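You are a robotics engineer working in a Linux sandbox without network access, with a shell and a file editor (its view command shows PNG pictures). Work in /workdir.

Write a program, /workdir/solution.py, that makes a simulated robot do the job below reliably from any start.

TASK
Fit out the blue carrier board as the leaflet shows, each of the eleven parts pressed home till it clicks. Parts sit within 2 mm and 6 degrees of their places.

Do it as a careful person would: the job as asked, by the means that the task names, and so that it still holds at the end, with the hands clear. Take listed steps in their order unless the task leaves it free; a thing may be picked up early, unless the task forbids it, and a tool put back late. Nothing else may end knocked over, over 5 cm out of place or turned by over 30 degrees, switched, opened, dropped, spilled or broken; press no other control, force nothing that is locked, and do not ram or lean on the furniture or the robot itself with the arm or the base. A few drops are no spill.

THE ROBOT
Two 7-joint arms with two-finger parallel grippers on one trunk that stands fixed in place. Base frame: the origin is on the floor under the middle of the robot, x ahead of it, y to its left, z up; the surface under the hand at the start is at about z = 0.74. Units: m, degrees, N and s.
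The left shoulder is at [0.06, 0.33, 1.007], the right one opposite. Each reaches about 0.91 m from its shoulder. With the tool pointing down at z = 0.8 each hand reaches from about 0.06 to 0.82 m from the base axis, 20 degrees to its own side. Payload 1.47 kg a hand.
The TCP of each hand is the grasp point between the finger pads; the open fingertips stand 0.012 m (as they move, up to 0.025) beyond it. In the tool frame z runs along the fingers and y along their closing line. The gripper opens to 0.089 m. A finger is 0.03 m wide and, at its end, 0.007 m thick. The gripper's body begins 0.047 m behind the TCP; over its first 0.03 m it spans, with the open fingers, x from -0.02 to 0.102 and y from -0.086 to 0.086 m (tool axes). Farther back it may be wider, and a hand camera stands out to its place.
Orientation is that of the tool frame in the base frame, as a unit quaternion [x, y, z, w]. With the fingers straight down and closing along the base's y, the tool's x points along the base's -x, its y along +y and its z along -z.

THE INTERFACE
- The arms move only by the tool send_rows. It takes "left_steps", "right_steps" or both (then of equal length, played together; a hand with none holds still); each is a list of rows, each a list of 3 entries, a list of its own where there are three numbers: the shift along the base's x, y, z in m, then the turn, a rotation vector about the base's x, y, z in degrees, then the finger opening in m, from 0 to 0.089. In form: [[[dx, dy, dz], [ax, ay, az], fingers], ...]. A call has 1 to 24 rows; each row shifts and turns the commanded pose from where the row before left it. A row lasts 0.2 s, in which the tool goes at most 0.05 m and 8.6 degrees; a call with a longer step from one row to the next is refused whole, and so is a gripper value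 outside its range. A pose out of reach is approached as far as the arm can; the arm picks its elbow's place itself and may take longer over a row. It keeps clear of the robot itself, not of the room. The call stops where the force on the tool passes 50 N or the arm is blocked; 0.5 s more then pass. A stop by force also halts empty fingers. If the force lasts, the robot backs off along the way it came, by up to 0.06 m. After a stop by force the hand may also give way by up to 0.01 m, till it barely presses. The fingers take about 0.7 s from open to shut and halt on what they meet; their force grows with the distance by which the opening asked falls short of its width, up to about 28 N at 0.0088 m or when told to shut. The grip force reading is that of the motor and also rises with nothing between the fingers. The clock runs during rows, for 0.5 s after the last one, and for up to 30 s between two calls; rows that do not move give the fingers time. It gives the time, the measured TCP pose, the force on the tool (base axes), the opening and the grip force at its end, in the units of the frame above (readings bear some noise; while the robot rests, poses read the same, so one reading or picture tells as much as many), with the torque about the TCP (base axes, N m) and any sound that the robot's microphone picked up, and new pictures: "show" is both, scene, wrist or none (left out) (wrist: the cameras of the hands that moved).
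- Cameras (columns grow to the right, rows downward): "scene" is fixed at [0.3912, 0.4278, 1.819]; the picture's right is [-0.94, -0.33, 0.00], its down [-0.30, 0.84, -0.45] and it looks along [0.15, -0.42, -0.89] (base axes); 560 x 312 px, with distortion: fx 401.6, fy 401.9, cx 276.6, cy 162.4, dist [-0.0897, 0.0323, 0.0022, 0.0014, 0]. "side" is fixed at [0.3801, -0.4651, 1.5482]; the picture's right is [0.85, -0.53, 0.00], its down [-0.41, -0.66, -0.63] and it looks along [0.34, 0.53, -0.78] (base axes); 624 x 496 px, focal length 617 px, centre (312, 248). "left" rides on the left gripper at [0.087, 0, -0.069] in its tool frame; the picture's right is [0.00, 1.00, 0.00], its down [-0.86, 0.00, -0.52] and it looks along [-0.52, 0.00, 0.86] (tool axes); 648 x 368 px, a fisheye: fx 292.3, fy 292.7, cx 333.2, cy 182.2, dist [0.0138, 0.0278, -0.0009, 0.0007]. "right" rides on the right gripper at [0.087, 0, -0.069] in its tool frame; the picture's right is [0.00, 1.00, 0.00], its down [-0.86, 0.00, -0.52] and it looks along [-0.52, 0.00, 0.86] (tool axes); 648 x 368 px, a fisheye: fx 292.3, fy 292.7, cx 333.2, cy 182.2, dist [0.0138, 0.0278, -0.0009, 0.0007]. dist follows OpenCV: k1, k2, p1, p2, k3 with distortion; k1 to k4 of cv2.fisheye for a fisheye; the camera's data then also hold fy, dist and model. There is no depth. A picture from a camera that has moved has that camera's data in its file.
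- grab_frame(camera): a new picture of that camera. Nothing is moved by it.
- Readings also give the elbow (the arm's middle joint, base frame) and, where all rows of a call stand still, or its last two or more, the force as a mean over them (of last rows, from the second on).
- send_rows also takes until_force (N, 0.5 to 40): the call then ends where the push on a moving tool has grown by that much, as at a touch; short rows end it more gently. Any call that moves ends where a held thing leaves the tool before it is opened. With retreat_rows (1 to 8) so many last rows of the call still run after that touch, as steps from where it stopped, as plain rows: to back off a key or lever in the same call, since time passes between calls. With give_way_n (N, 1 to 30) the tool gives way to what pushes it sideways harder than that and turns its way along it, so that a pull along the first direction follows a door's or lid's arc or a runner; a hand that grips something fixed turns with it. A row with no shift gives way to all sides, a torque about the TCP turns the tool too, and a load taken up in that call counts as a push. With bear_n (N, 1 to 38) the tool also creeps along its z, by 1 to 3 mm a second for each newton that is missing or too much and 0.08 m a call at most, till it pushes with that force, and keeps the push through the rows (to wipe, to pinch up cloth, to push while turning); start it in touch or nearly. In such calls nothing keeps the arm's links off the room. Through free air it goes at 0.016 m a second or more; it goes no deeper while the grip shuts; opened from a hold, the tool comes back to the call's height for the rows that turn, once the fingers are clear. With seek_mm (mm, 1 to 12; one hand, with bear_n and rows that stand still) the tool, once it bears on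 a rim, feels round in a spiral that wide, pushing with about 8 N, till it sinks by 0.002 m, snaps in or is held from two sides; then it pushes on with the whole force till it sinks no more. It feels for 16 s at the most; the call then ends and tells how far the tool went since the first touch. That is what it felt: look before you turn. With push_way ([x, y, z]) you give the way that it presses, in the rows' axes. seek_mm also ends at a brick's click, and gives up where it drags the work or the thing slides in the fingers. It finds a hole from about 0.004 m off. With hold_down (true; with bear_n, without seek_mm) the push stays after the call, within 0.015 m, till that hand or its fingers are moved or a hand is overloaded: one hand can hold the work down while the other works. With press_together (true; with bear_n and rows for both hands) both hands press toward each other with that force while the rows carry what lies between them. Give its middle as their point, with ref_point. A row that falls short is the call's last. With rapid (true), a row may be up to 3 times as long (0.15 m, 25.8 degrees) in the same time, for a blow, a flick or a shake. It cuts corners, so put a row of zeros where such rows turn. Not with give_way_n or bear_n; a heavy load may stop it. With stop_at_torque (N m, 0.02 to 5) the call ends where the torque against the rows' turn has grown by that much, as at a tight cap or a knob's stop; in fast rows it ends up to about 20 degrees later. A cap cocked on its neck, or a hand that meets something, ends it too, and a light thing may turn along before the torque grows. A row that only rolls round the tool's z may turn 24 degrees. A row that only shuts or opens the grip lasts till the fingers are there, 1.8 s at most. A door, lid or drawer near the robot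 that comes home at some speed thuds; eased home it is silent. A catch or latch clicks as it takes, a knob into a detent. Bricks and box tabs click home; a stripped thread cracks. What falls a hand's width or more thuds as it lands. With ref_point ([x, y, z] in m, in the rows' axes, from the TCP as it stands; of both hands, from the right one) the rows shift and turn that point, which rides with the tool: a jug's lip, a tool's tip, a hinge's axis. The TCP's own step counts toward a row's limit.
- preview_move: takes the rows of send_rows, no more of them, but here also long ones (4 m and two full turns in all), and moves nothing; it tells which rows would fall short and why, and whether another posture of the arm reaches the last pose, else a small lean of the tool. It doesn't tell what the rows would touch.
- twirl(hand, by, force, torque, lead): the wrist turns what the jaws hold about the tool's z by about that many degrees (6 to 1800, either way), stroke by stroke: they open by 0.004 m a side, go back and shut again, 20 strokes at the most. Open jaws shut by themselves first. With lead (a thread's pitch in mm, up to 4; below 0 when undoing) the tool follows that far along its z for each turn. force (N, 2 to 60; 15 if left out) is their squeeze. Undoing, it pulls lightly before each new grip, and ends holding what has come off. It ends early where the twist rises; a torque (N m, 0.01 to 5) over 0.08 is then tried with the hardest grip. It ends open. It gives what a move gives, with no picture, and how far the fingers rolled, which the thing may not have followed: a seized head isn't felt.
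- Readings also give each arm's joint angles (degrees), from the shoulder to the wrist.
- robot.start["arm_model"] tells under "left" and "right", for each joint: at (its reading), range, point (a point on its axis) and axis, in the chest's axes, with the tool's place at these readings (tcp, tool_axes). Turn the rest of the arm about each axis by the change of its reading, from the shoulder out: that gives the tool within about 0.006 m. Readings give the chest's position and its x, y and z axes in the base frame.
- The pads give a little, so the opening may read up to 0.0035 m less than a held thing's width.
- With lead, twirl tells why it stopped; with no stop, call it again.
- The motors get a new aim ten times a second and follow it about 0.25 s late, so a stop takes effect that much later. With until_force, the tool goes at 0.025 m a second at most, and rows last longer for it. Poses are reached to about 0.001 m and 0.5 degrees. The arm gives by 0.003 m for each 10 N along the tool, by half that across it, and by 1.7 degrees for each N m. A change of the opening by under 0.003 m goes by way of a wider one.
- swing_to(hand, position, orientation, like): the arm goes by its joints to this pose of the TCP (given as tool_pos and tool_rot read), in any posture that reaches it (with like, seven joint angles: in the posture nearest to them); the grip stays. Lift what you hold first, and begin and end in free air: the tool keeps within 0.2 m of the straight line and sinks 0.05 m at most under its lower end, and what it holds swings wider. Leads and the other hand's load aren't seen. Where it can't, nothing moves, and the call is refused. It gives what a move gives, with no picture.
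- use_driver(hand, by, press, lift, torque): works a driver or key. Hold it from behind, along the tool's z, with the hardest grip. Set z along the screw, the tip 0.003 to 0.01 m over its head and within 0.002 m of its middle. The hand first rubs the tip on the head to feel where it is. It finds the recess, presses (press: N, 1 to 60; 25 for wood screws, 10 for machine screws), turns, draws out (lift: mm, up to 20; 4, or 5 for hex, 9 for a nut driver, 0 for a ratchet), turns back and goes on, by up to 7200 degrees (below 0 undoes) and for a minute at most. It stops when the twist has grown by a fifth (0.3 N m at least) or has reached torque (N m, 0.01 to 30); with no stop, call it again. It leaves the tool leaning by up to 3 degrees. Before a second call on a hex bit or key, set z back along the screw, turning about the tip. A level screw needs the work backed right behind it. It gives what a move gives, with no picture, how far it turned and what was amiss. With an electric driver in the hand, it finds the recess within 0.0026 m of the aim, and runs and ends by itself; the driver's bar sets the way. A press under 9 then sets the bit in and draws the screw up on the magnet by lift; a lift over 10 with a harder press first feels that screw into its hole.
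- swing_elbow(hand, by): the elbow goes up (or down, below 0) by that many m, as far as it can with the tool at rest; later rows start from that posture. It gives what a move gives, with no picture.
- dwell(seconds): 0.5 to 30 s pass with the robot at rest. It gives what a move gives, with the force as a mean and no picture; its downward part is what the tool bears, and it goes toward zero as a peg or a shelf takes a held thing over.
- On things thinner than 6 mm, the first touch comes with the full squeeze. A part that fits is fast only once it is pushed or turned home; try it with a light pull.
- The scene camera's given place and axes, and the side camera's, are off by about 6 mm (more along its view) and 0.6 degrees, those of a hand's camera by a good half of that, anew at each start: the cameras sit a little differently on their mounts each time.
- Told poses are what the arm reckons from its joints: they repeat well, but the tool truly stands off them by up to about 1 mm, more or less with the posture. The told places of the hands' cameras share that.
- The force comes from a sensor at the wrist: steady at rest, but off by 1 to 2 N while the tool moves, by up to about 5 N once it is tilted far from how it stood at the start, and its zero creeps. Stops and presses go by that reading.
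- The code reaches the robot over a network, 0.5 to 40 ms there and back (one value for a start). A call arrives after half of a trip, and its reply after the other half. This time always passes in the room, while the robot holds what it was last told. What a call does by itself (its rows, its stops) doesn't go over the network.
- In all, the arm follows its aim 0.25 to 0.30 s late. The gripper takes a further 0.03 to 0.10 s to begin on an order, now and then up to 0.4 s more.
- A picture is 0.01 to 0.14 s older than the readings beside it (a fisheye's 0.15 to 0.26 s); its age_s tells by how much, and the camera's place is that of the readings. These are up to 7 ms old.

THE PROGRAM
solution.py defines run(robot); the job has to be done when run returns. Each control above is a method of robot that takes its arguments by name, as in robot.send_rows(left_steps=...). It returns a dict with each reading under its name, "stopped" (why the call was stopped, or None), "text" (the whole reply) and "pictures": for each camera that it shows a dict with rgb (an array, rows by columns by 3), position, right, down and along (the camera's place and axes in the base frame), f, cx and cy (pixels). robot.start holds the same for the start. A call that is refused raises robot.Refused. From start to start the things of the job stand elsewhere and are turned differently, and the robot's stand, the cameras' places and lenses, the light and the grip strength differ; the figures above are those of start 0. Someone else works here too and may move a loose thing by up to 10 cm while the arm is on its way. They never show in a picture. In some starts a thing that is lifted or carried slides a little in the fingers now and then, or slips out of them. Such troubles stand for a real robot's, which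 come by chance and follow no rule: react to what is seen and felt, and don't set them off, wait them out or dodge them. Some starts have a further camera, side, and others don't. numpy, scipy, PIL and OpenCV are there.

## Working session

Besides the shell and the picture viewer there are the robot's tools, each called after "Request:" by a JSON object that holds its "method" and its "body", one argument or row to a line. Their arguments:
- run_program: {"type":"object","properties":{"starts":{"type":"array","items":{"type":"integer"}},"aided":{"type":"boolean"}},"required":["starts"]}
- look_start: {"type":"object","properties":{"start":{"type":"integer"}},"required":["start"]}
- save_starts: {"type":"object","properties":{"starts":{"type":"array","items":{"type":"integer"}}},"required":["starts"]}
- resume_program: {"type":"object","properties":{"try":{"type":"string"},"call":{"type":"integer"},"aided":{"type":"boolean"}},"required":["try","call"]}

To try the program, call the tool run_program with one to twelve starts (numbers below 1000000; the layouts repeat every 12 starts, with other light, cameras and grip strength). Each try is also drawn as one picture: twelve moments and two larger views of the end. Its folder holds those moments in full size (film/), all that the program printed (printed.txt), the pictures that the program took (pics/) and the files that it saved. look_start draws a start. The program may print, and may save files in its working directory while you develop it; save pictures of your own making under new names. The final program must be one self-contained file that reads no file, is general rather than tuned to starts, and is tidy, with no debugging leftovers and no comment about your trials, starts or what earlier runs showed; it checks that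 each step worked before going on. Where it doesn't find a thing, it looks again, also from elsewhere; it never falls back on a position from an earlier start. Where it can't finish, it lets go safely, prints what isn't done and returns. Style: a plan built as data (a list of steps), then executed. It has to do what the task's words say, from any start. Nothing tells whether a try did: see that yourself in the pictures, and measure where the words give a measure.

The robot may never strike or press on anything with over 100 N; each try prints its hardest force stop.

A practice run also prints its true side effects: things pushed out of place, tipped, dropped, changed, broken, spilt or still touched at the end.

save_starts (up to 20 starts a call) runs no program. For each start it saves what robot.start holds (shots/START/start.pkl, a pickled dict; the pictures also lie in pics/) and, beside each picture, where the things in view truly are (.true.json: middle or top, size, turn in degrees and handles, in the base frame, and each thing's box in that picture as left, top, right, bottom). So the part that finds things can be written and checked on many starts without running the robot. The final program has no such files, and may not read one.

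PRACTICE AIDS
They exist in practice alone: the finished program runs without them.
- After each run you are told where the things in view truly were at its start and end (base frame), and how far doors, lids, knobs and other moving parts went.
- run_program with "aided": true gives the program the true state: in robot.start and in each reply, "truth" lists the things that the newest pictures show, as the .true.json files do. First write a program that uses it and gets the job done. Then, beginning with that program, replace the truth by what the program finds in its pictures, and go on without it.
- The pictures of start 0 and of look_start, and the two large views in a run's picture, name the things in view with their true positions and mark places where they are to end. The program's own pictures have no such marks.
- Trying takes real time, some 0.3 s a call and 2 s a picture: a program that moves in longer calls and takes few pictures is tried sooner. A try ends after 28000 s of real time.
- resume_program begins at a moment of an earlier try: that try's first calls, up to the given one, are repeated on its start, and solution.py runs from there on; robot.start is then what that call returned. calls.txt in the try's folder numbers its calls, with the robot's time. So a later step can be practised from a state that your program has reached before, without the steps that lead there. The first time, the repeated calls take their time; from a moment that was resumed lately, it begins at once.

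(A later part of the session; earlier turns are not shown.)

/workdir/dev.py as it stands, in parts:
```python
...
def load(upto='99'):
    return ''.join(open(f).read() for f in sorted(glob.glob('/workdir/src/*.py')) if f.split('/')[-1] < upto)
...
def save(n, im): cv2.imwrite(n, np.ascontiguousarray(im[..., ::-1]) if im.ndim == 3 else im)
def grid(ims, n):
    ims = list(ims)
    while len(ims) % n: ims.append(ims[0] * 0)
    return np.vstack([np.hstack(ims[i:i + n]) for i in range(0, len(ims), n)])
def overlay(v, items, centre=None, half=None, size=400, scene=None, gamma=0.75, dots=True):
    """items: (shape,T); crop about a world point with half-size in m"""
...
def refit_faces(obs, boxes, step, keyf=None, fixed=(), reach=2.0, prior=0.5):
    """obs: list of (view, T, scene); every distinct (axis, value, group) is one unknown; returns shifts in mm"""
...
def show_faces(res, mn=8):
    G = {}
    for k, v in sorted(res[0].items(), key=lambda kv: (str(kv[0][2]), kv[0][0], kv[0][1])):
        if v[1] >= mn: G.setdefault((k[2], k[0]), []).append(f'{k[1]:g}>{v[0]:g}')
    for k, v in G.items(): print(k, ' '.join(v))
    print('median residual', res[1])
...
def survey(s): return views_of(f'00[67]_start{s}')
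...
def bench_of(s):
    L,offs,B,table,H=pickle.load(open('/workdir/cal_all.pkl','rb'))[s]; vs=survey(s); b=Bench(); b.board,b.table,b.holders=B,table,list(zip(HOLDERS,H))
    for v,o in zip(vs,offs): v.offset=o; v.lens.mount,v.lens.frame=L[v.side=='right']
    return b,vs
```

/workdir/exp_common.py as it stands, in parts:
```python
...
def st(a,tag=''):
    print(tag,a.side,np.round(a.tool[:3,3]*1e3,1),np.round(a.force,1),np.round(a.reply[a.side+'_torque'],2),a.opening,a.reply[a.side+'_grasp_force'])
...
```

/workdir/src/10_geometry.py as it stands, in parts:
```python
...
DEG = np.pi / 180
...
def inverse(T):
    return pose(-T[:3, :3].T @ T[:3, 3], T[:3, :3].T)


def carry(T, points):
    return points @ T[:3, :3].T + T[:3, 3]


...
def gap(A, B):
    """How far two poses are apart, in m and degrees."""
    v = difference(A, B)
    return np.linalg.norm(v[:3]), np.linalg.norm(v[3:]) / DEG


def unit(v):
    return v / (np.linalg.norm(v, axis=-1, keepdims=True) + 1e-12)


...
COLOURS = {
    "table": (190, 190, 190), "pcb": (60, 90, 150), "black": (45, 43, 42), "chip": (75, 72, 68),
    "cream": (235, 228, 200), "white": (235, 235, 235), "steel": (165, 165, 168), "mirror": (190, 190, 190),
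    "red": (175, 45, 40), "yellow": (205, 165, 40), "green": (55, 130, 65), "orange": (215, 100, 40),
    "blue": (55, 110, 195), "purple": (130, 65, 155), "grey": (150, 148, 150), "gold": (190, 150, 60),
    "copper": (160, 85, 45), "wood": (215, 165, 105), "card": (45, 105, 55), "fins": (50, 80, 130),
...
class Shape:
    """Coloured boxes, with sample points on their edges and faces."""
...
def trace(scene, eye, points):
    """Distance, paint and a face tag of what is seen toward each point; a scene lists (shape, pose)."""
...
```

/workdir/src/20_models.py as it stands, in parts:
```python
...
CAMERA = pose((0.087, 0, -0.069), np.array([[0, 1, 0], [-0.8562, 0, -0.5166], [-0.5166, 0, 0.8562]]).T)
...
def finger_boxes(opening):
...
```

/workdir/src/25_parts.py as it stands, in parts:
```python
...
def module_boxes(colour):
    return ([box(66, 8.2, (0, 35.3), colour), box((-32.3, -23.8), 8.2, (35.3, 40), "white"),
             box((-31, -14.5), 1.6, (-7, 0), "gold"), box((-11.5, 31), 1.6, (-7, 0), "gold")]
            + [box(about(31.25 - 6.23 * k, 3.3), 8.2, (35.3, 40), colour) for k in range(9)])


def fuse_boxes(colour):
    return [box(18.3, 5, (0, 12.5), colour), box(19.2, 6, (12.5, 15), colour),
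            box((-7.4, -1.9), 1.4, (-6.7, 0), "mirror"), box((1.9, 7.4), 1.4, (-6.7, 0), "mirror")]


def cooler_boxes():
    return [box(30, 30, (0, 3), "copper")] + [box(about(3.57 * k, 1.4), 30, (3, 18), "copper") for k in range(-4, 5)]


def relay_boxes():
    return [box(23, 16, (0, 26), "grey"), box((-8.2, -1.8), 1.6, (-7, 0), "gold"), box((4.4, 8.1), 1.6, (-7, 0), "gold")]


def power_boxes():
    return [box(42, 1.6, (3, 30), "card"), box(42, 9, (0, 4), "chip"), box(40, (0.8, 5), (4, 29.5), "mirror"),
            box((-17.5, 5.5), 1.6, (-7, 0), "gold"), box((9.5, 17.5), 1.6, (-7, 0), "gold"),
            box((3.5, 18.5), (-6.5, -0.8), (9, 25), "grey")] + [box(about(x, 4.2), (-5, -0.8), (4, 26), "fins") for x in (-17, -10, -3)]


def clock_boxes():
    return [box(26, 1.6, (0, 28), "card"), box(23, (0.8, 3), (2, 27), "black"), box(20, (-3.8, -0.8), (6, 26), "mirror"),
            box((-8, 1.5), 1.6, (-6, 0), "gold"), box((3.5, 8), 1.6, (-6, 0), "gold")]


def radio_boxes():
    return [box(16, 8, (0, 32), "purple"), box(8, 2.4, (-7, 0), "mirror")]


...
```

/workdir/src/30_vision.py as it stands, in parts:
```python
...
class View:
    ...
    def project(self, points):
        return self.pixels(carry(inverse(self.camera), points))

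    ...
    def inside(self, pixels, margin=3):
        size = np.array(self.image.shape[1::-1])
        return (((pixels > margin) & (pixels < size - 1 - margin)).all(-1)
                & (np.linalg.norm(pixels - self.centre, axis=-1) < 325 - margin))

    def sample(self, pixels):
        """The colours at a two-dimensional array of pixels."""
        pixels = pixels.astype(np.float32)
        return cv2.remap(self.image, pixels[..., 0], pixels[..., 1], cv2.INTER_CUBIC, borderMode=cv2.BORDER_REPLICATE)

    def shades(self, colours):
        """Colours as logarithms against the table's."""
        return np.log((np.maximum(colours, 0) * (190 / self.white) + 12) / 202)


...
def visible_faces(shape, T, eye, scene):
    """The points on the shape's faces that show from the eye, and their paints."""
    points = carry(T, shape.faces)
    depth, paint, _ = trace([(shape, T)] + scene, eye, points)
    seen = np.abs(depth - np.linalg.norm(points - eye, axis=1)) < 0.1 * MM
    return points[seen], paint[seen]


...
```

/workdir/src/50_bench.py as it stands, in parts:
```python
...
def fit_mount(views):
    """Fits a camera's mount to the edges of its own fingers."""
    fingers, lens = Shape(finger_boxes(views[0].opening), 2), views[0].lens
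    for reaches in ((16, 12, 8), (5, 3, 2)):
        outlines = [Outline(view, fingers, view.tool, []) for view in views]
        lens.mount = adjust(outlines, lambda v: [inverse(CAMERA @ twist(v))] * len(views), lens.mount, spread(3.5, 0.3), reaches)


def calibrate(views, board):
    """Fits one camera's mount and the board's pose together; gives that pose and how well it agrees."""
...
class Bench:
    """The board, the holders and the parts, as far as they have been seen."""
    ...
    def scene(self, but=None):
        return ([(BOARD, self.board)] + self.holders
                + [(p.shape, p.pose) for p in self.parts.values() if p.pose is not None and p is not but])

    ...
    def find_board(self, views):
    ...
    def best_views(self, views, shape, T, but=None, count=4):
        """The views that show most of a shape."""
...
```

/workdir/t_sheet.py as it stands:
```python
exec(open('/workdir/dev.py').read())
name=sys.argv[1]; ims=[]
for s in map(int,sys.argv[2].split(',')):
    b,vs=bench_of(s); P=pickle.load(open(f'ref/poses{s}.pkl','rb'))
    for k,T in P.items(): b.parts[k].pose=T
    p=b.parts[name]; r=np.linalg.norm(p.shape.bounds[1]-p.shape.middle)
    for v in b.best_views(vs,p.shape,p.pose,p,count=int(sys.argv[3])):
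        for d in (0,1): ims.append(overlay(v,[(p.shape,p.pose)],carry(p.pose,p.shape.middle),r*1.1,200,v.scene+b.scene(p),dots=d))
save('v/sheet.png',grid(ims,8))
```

View /workdir/v/sheet.png

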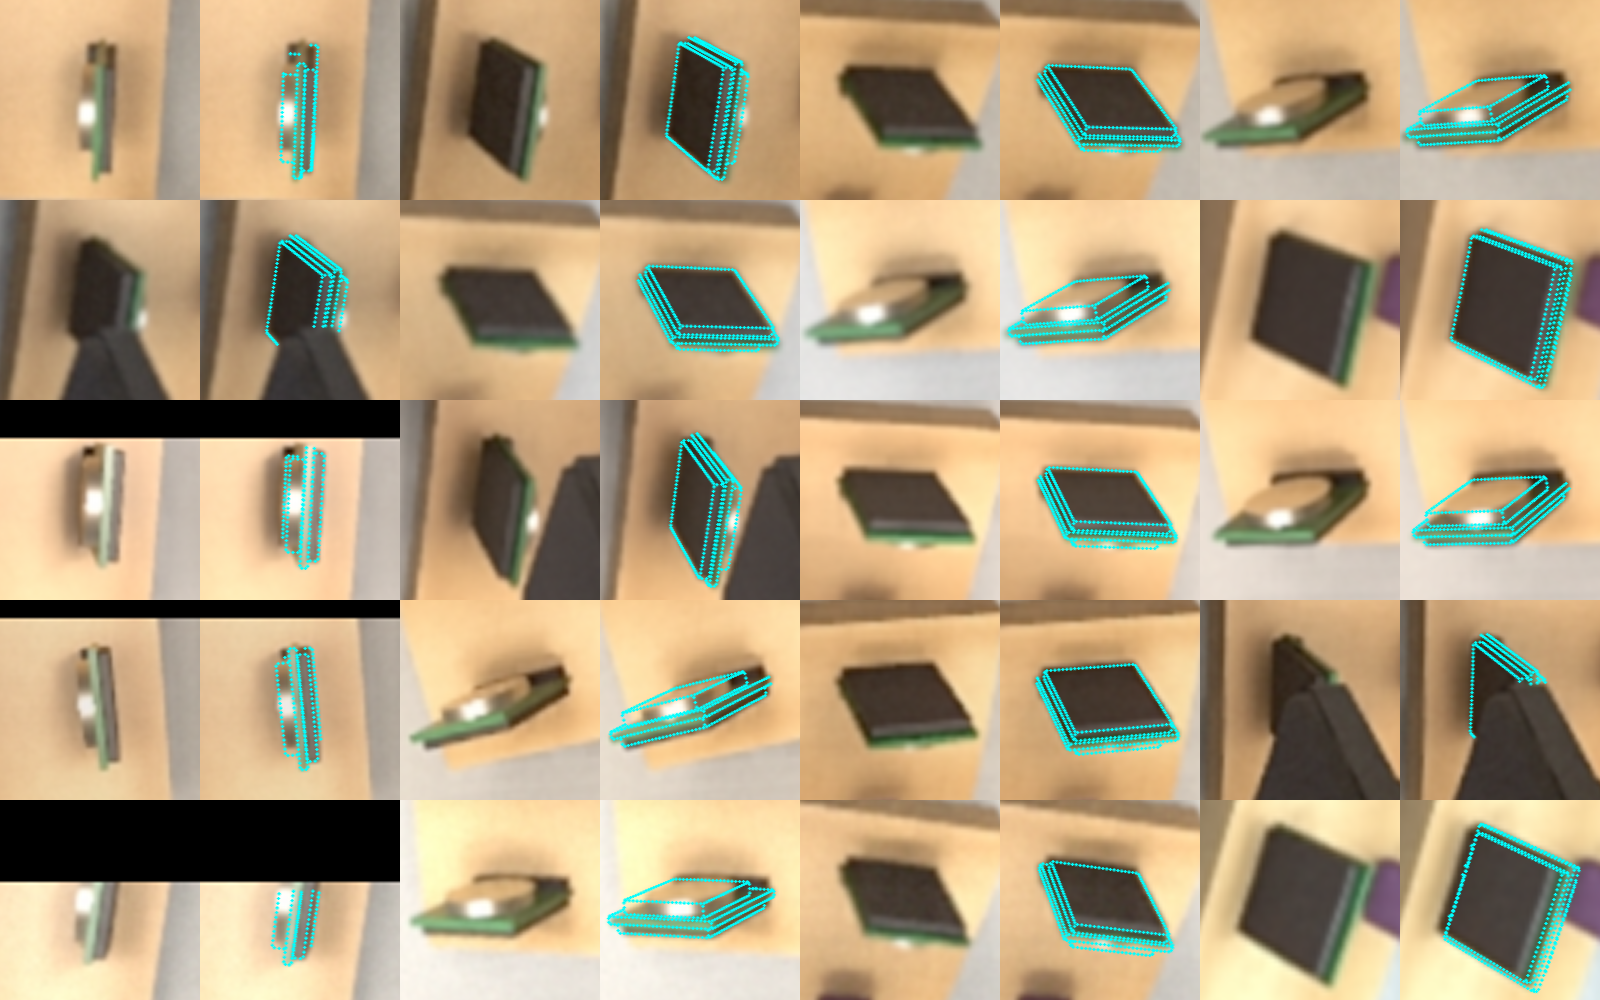

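```bash
cd /workdir; cat > t_pal.py <<'E'
exec(open('/workdir/dev.py').read())
names=list(COLOURS); D={}
for s in range(12):
    if s==10: continue
    b,vs=bench_of(s); P=pickle.load(open(f'ref/poses{s}.pkl','rb'))
    for k,T in P.items(): b.parts[k].pose=T
    items=[(p.name,p.shape,p.pose,p) for p in b.parts.values()]+[('board',BOARD,b.board,None)]+[('holder',h[0],h[1],None) for h in b.holders]
    for n,S,T,p in items:
        for v in b.best_views(vs,S,T,p,count=4):
            pts,paint=visible_faces(S,T,v.eye,v.scene+[x for x in b.scene(p) if x[0] is not S]); px=v.project(pts); ok=v.inside(px)
            if not ok.any(): continue
            sh=v.shades(v.sample(px[None,ok])[0]); paint=paint[ok]
            for k in set(paint):
                if (paint==k).sum()>5: D.setdefault((n,names[k]),[]).append(np.median(sh[paint==k],0))
for k,v in D.items():
    v=np.array(v); m=np.median(v,0); t=v-v.mean(1,keepdims=True); u=unit(m-m.mean()); st=t@u; perp=np.linalg.norm(t-st[:,None]*u,axis=1)
    print(k,len(v),np.round(np.exp(m)*202-12),'old',COLOURS[k[1]],'level',np.round(np.percentile(v.mean(1),[5,50,95]),2),'chroma',np.round(np.percentile(st,[5,50,95]),2),'perp',np.round(np.percentile(perp,[50,95]),2))
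E
python3 t_pal.py
```

```text
('red module', 'red') 44 [130.  64.  55.] old (175, 45, 40) level [-1.13 -0.82 -0.55] chroma [0.48 0.59 0.8 ] perp [0.04 0.21]
('red module', 'white') 44 [222. 216. 213.] old (235, 235, 235) level [-0.06  0.13  0.24] chroma [-0.02  0.04  0.13] perp [0.01 0.04]
('yellow module', 'yellow') 44 [141.  89.  30.] old (205, 165, 40) level [-1.05 -0.83 -0.19] chroma [0.53 0.92 1.07] perp [0.02 0.07]
('yellow module', 'white') 26 [239. 244. 245.] old (235, 235, 235) level [0.08 0.22 0.39] chroma [-0.05  0.01  0.08] perp [0.02 0.05]
('green module', 'green') 44 [76. 76. 37.] old (55, 130, 65) level [-1.19 -1.02 -0.35] chroma [0.33 0.45 0.52] perp [0.04 0.13]
('green module', 'white') 40 [223. 228. 227.] old (235, 235, 235) level [0.03 0.16 0.31] chroma [-0.08  0.01  0.06] perp [0.02 0.08]
('orange module', 'orange') 44 [157.  84.  49.] old (215, 100, 40) level [-0.93 -0.7  -0.34] chroma [0.58 0.72 0.81] perp [0.04 0.09]
('orange module', 'white') 36 [233. 229. 226.] old (235, 235, 235) level [-0.07  0.18  0.28] chroma [-0.04  0.02  0.12] perp [0.01 0.02]
('cooler', 'copper') 44 [127.  80.  47.] old (160, 85, 45) level [-1.19 -0.79 -0.18] chroma [0.21 0.56 0.73] perp [0.03 0.06]
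('radio', 'purple') 44 [107.  78.  97.] old (130, 65, 155) level [-0.96 -0.65 -0.32] chroma [0.15 0.22 0.27] perp [0.07 0.13]
('clock', 'card') 44 [71. 73. 47.] old (45, 105, 55) level [-1.25 -1.   -0.24] chroma [0.13 0.28 0.41] perp [0.06 0.16]
('clock', 'black') 44 [47. 40. 34.] old (45, 43, 42) level [-1.76 -1.36 -0.52] chroma [0.07 0.2  0.3 ] perp [0.01 0.19]
('clock', 'mirror') 38 [143. 133.  91.] old (190, 190, 190) level [-0.65 -0.41 -0.17] chroma [0.15 0.28 0.4 ] perp [0.07 0.14]
('relay', 'grey') 44 [135. 133. 131.] old (150, 148, 150) level [-0.69 -0.33  0.09] chroma [0.01 0.03 0.09] perp [0.01 0.02]
('relay', 'gold') 43 [173. 136.  76.] old (190, 150, 60) level [-0.85 -0.4   0.2 ] chroma [-0.05  0.45  0.66] perp [0.02 0.05]
('power module', 'chip') 44 [74. 73. 67.] old (75, 72, 68) level [-1.49 -0.9  -0.16] chroma [-0.02  0.09  0.2 ] perp [0.03 0.08]
('power module', 'gold') 44 [119. 122.  83.] old (190, 150, 60) level [-1.04 -0.54  0.04] chroma [0.02 0.31 0.45] perp [0.03 0.09]
('power module', 'mirror') 36 [215. 209. 204.] old (190, 190, 190) level [-0.68  0.1   0.41] chroma [-0.12  0.01  0.17] perp [0.01 0.08]
('power module', 'card') 41 [75. 97. 80.] old (45, 105, 55) level [-1.13 -0.78 -0.1 ] chroma [-0.01  0.07  0.31] perp [0.05 0.15]
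('power module', 'grey') 22 [102. 104.  98.] old (150, 148, 150) level [-1.27 -0.57 -0.35] chroma [0.   0.04 0.11] perp [0.02 0.06]
('blue fuse', 'blue') 44 [ 90. 122. 192.] old (55, 110, 195) level [-0.71 -0.37  0.05] chroma [0.17 0.49 0.58] perp [0.02 0.06]
('blue fuse', 'mirror') 44 [173. 171. 173.] old (190, 190, 190) level [-0.55 -0.1   0.2 ] chroma [-0.01  0.    0.03] perp [0.04 0.1 ]
('red fuse', 'red') 44 [210.  98.  90.] old (175, 45, 40) level [-0.59 -0.4   0.11] chroma [0.1  0.62 0.78] perp [0.01 0.04]
('red fuse', 'mirror') 43 [198. 191. 188.] old (190, 190, 190) level [-0.38  0.    0.27] chroma [-0.04  0.04  0.18] perp [0.01 0.03]
('board', 'pcb') 44 [ 74.  93. 138.] old (60, 90, 150) level [-0.98 -0.6  -0.42] chroma [0.3  0.37 0.45] perp [0.01 0.03]
('board', 'black') 44 [46. 46. 49.] old (45, 43, 42) level [-1.57 -1.23 -0.95] chroma [-0.    0.02  0.1 ] perp [0.02 0.04]
('board', 'chip') 44 [75. 75. 81.] old (75, 72, 68) level [-1.28 -0.82 -0.66] chroma [0.01 0.06 0.11] perp [0.01 0.03]
('board', 'cream') 39 [112. 103. 101.] old (235, 228, 200) level [-1.   -0.54 -0.27] chroma [-0.08  0.06  0.18] perp [0.03 0.08]
('board', 'steel') 44 [140. 136. 136.] old (165, 165, 168) level [-0.58 -0.3  -0.09] chroma [0.   0.02 0.04] perp [0.   0.01]
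('board', 'mirror') 43 [186. 171. 153.] old (190, 190, 190) level [-0.84 -0.1   0.2 ] chroma [0.05 0.13 0.18] perp [0.01 0.02]
('holder', 'wood') 88 [207. 163. 109.] old (215, 165, 105) level [-0.47 -0.19  0.05] chroma [0.33 0.4  0.45] perp [0.01 0.04]
('power module', 'fins') 17 [ 55.  78. 107.] old (50, 80, 130) level [-1.4  -0.77 -0.47] chroma [0.19 0.4  0.54] perp [0.05 0.09]
```

```bash
cd /workdir; python3 t_sheet.py "power module" 0,1,2,3,4,5,6,7,9,11 2
```

```text
(no output)
```

View /workdir/v/sheet.png

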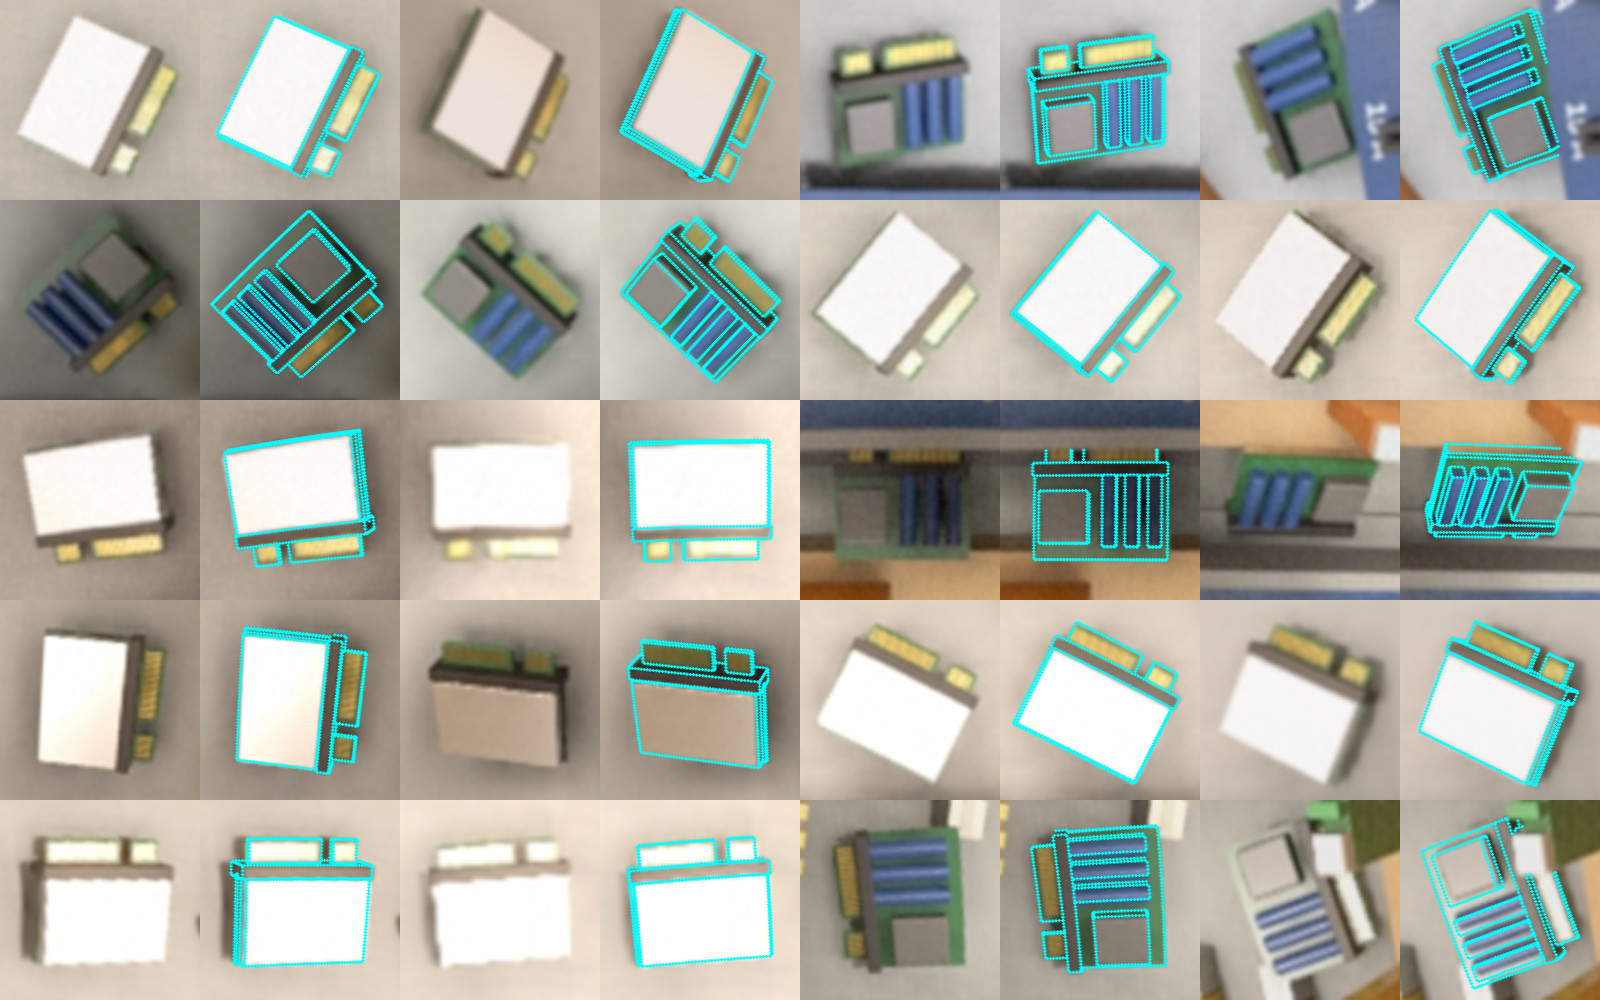

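```bash
cd /workdir; cat > t_pal.py <<'E'
exec(open('/workdir/dev.py').read())
names=list(COLOURS); D={}
for s in range(12):
    if s==10: continue
    b,vs=bench_of(s); P=pickle.load(open(f'ref/poses{s}.pkl','rb'))
    for k,T in P.items(): b.parts[k].pose=T
    items=[(p.name,p.shape,p.pose,p) for p in b.parts.values()]
    for n,S,T,p in items:
        for v in b.best_views(vs,S,T,p,count=4):
            pts=carry(T,S.faces); depth,paint,tag=trace([(S,T)]+v.scene+[x for x in b.scene(p) if x[0] is not S],v.eye,pts)
            ok=(np.abs(depth-np.linalg.norm(pts-v.eye,axis=1))<1e-4)&(np.abs(T[2,tag%3])>0.7); px=v.project(pts); ok&=v.inside(px)
            if not ok.any(): continue
            sh=v.shades(v.sample(px[None,ok])[0]); paint=paint[ok]
            for k in set(paint):
                if (paint==k).sum()>3: D.setdefault((n,names[k]),[]).append(np.median(sh[paint==k],0))
for k,v in D.items():
    v=np.array(v); m=np.median(v,0); t=v-v.mean(1,keepdims=True); u=unit(m-m.mean()); st=t@u; perp=t@np.cross(u,np.ones(3)/3**.5)
    print(k,len(v),np.round(np.exp(m)*202-12),'hue',round(np.arctan2(u@[0,1,-1]/2**.5,u@[2,-1,-1]/6**.5)/DEG),'level',np.round(np.percentile(v.mean(1),[5,50,95]),2),'chroma',np.round(np.percentile(st,[5,50,95]),2),'perp',np.round(np.percentile(perp,[5,95]),2))
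E
python3 t_pal.py
cat > t_dim.py <<'E'
exec(open('/workdir/dev.py').read())
BX={'module':module_boxes('red'),'clock':clock_boxes(),'relay':relay_boxes(),'power module':power_boxes(),'radio':radio_boxes(),'blue fuse':fuse_boxes('blue'),'cooler':cooler_boxes()}
O={}
for s in range(12):
    if s==10: continue
    b,vs=bench_of(s); P=pickle.load(open(f'ref/poses{s}.pkl','rb'))
    for k,T in P.items(): b.parts[k].pose=T
    for k in BX:
        p=b.parts['red module' if k=='module' else k]
        if k=='power module' and s==8: continue
        O.setdefault(k,[]).extend((v,p.pose,v.scene+b.scene(p)) for v in b.best_views(vs,p.shape,p.pose,p,count=5))
for k in BX:
    print('==',k); show_faces(refit_faces(O[k],BX[k],1.0),25)
E
python3 t_dim.py
```

```text
('red module', 'red') 44 [208.  89.  77.] hue 8 level [-1.04 -0.47 -0.15] chroma [0.42 0.69 0.85] perp [-0.06  0.01]
('red module', 'white') 44 [242. 252. 263.] hue -151 level [-0.02  0.27  0.38] chroma [-0.11  0.05  0.12] perp [-0.02  0.01]
('yellow module', 'yellow') 44 [237. 233. 142.] hue 58 level [-0.26  0.05  0.16] chroma [0.23 0.42 0.81] perp [-0.05  0.12]
('yellow module', 'white') 26 [244. 257. 265.] hue -159 level [0.18 0.29 0.42] chroma [-0.02  0.07  0.13] perp [-0.03  0.01]
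('green module', 'green') 44 [106. 182. 112.] hue 125 level [-0.58 -0.35 -0.16] chroma [0.3  0.39 0.44] perp [-0.02  0.05]
('green module', 'white') 40 [246. 255. 268.] hue -146 level [0.13 0.29 0.45] chroma [-0.11  0.07  0.13] perp [-0.03  0.01]
('orange module', 'orange') 43 [236. 172. 113.] hue 34 level [-0.6  -0.13 -0.01] chroma [0.33 0.5  0.76] perp [-0.03  0.09]
('orange module', 'white') 35 [243. 254. 261.] hue -156 level [0.17 0.27 0.38] chroma [-0.06  0.04  0.12] perp [-0.02  0.02]
('cooler', 'copper') 44 [167. 107.  71.] hue 28 level [-1.15 -0.52  0.18] chroma [0.05 0.5  0.73] perp [-0.07  0.02]
('radio', 'purple') 44 [165. 119. 199.] hue -81 level [-0.46 -0.19 -0.05] chroma [0.3  0.34 0.38] perp [-0.04  0.2 ]
('clock', 'black') 43 [66. 70. 58.] hue 79 level [-1.32 -0.98 -0.54] chroma [0.03 0.08 0.3 ] perp [-0.16  0.05]
('clock', 'card') 43 [ 89. 122.  81.] hue 106 level [-1.2  -0.61 -0.15] chroma [0.14 0.25 0.34] perp [-0.09  0.28]
('clock', 'mirror') 38 [152. 143. 111.] hue 50 level [-0.55 -0.32 -0.08] chroma [0.09 0.22 0.31] perp [-0.15  0.05]
('relay', 'grey') 44 [188. 185. 185.] hue -8 level [-0.54 -0.02  0.23] chroma [-0.    0.02  0.06] perp [-0.03  0.01]
('relay', 'gold') 44 [180. 140.  85.] hue 40 level [-0.85 -0.36  0.29] chroma [-0.07  0.44  0.68] perp [-0.1   0.02]
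('power module', 'chip') 44 [79. 73. 71.] hue 22 level [-1.39 -0.86 -0.02] chroma [-0.02  0.07  0.19] perp [-0.05  0.02]
('power module', 'gold') 44 [120. 125.  82.] hue 65 level [-1.04 -0.54  0.11] chroma [0.01 0.36 0.47] perp [-0.04  0.12]
('power module', 'mirror') 28 [229. 239. 252.] hue -146 level [-0.16  0.23  0.41] chroma [-0.09 -0.01  0.12] perp [-0.03  0.01]
('power module', 'card') 36 [ 75. 102.  83.] hue 138 level [-1.19 -0.73 -0.06] chroma [0.   0.09 0.35] perp [-0.17  0.12]
('blue fuse', 'blue') 44 [ 91. 131. 207.] hue -146 level [-0.69 -0.31  0.08] chroma [0.15 0.51 0.61] perp [-0.03  0.03]
('blue fuse', 'mirror') 44 [182. 177. 173.] hue 22 level [-0.53 -0.06  0.29] chroma [-0.1   0.02  0.09] perp [-0.01  0.04]
('red fuse', 'red') 44 [220. 100.  91.] hue 5 level [-0.54 -0.37  0.17] chroma [0.05 0.64 0.82] perp [-0.03  0.02]
('red fuse', 'mirror') 43 [217. 211. 214.] hue -28 level [-0.4   0.11  0.32] chroma [-0.03  0.03  0.13] perp [-0.14  0.05]
('power module', 'grey') 16 [117. 112. 112.] hue 7 level [-0.88 -0.47 -0.19] chroma [0.02 0.03 0.05] perp [-0.01  0.01]
('power module', 'fins') 16 [ 61.  82. 138.] hue -141 level [-1.22 -0.7  -0.34] chroma [0.25 0.47 0.59] perp [-0.02  0.05]
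== module
('', 'x') -33>-32.25 -32.3>-32.51 -23.8>-23.74 -20.24>-20.37 -16.94>-16.97 -14.01>-14.14 -10.71>-10.74 -7.78>-7.92 -4.48>-4.48 -1.55>-1.67 1.75>1.77 4.68>4.59 7.98>8.02 10.91>10.81 14.21>14.26 17.14>17.05 20.44>20.47 23.37>23.3 26.67>26.66 29.6>29.53 32.9>32.79 33>32.91
('', 'y') -4.1>-4.04 4.1>3.92
('', 'z') 0>-0.29 35.3>35.73 40>40
median residual 0.3174042631291799
== clock
('', 'x') -13>-12.87 -11.5>-11.79 -10>-9.83 10>9.69 11.5>11.74 13>13.01
('', 'y') -3.8>-3.79 -0.8>-0.77 0.8>0.69 3>3.05
('', 'z') 0>-2.11 2>1.45 6>6.31 26>25.47 27>26.97 28>28.05
median residual 0.5538890735041724
== relay
('', 'x') -11.5>-11.21 -8.2>-8.15 -1.8>-1.63 4.4>4.27 8.1>8.09 11.5>11.09
('', 'y') -8>-7.82 -0.8>-0.56 0.8>0.05 8>7.25
('', 'z') -7>-6.87 0>0.73 26>25.73
median residual 0.43425324210431154
== power module
('', 'x') -21>-21.26 -20>-19.79 -19.1>-18.69 -17.5>-17.52 -14.9>-14.91 -12.1>-11.42 -7.9>-7.96 -5.1>-4.48 -0.9>-0.81 3.5>3.88 5.5>4.92 9.5>9.32 17.5>17.58 18.5>18.07 20>19.91 21>20.99
('', 'y') -6.5>-6.4 -5>-5.14 -4.5>-5.48 -0.8>-0.77 0.8>0.35 4.5>4.75 5>5.16
('', 'z') -7>-6.93 0>-0.06 3>3.91 4>4.16 9>8.82 25>24.95 26>25.92 29.5>29.02 30>30.24
median residual 0.45286348159929557
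== radio
('', 'x') -8>-7.74 8>7.66
('', 'y') -4>-3.81 4>3.75
('', 'z') 0>0.22 32>31.56
median residual 0.5922621711117745
== blue fuse
('', 'x') -9.6>-9.48 -9.15>-9.25 -7.4>-7.44 -1.9>-1.86 1.9>1.84 7.4>7.42 9.15>9.22 9.6>9.56
('', 'y') -3>-2.63 -2.5>-2.29 -0.7>-0.17 0.7>0.39 2.5>2.29 3>2.65
('', 'z') -6.7>-6.58 0>0.05 12.5>12.46 15>14.99
median residual 0.28644489868151723
== cooler
('', 'x') -15>-15.16 -14.98>-14.54 -13.58>-13.76 -11.41>-11.64 -10.01>-9.93 -7.84>-8.05 -6.44>-6.34 -4.27>-4.45 -2.87>-2.73 -0.7>-0.84 0.7>0.87 2.87>2.76 4.27>4.46 6.44>6.35 7.84>8.03 10.01>9.95 11.41>11.63 13.58>13.71 14.98>14.37 15>15.14
('', 'y') -15>-14.98 15>15.01
('', 'z') 0>0.66 3>2.01 18>18.02
median residual 0.26969362320815
```

```bash
cd /workdir; cat > /tmp/a.py <<'E'
exec(open('/workdir/dev.py').read())
s=10
vs=survey(s); G=[[v for v in vs if v.side==side] for side in ('left','right')]; b=Bench()
for g in G: fit_mount(g[:2]); print(g[0].lens.mount*1e3)
b.find_board(G[0][:2]); print(b.board[:3,3])
for g in G:
    B=b.board
    for k in range(4):
        B,a=calibrate(g,B); print(B[:3,3]*1e3,round(a,3),g[0].lens.mount*1e3)
save('v/a.png',grid([overlay(v,[(BOARD,B),(Shape(finger_boxes(v.opening),2),v.tool)],size=800) for v in G[0]],2))
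E
python3 /tmp/a.py
```

```text
[-0.2628 -3.428   3.4691 -0.8159 -0.6192 -4.5991]
[ 2.0164 -1.0129  4.2406  0.9342  2.2898 -0.9324]
[ 0.5821 -0.0377  0.7617]
[583.689  -37.8023 762.7641] 0.425 [ 1.1404 -2.1175  2.7136 -4.019  -2.5809  0.3452]
[584.6069 -38.3954 762.4826] 0.424 [ 1.0605 -2.607   3.2016 -7.3963 -3.9227 -2.7073]
[587.0179 -40.6263 761.2063] 0.484 [  0.8346  -3.3331   5.4564 -14.7513 -10.5065  -6.444 ]
[586.9822 -40.6677 761.1778] 0.49 [  0.848   -3.31     5.3818 -14.3022 -10.4807  -6.6756]
[586.3078 -40.905  759.4059] 0.573 [ 1.3949 -1.1611  4.2648 -0.3727  6.5376 -3.3041]
[586.3064 -40.9102 759.383 ] 0.575 [ 1.3834 -1.1622  4.2645 -0.3785  6.6161 -3.3374]
[586.2976 -40.9117 759.3827] 0.575 [ 1.3726 -1.1585  4.2603 -0.3704  6.6817 -3.3848]
[586.2997 -40.9117 759.3766] 0.576 [ 1.373  -1.1616  4.2647 -0.3803  6.6984 -3.3591]
```

```bash
cd /workdir; cat > /tmp/a.py <<'E'
exec(open('/workdir/dev.py').read())
s=10
vs=survey(s); G=[[v for v in vs if v.side==side] for side in ('left','right')]; b=Bench()
for g in G: fit_mount(g[:2])
b.find_board(G[0][:2]); B,a=calibrate(G[1],b.board); g=G[0]
for k in range(2):
    B,a=calibrate(g,B); print(B[:3,3]*1e3,round(a,3),g[0].lens.mount*1e3)
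print(np.array([v.offset for v in g])*1e3)
save('v/a.png',grid([overlay(v,[(BOARD,B),(Shape(finger_boxes(v.opening),2),v.tool)],size=800) for v in G[0]],2))
for v in g: print(gap(v.reading, v.told@inverse(CAMERA)))
E
python3 /tmp/a.py
```

```text
[587.2263 -40.65   761.0041] 0.443 [  1.0397  -3.6263   5.5759 -17.3629 -12.1663  -6.4789]
[587.084  -40.5792 761.0779] 0.475 [  0.7699  -3.282    5.6481 -14.9162 -10.523   -5.8713]
[[-0.0273  0.0368 -0.0991  0.799   0.8476  0.2303]
 [-0.0351 -0.0767 -0.058  -0.0612  0.5451 -0.2309]
 [ 0.2125 -0.1657  0.0916 -0.6165 -1.0301  0.9756]
 [ 0.0832  0.2414  0.0527  1.1809 -0.277  -0.2371]
 [-0.0136  0.1821 -0.0213  0.7628 -0.1196 -0.7817]
 [-0.2196 -0.2179  0.0338 -0.8221  1.0228 -1.4976]]
(np.float64(0.0009948437242732597), np.float64(0.1521501962463987))
(np.float64(0.0009555078449670449), np.float64(0.08227721235052408))
(np.float64(0.0011280164248050177), np.float64(0.17340636360573355))
(np.float64(0.0010569580835379513), np.float64(0.19319059080210532))
(np.float64(0.000431234679149502), np.float64(0.09884258594211999))
(np.float64(0.0009296660531643638), np.float64(0.18310492815004942))
```

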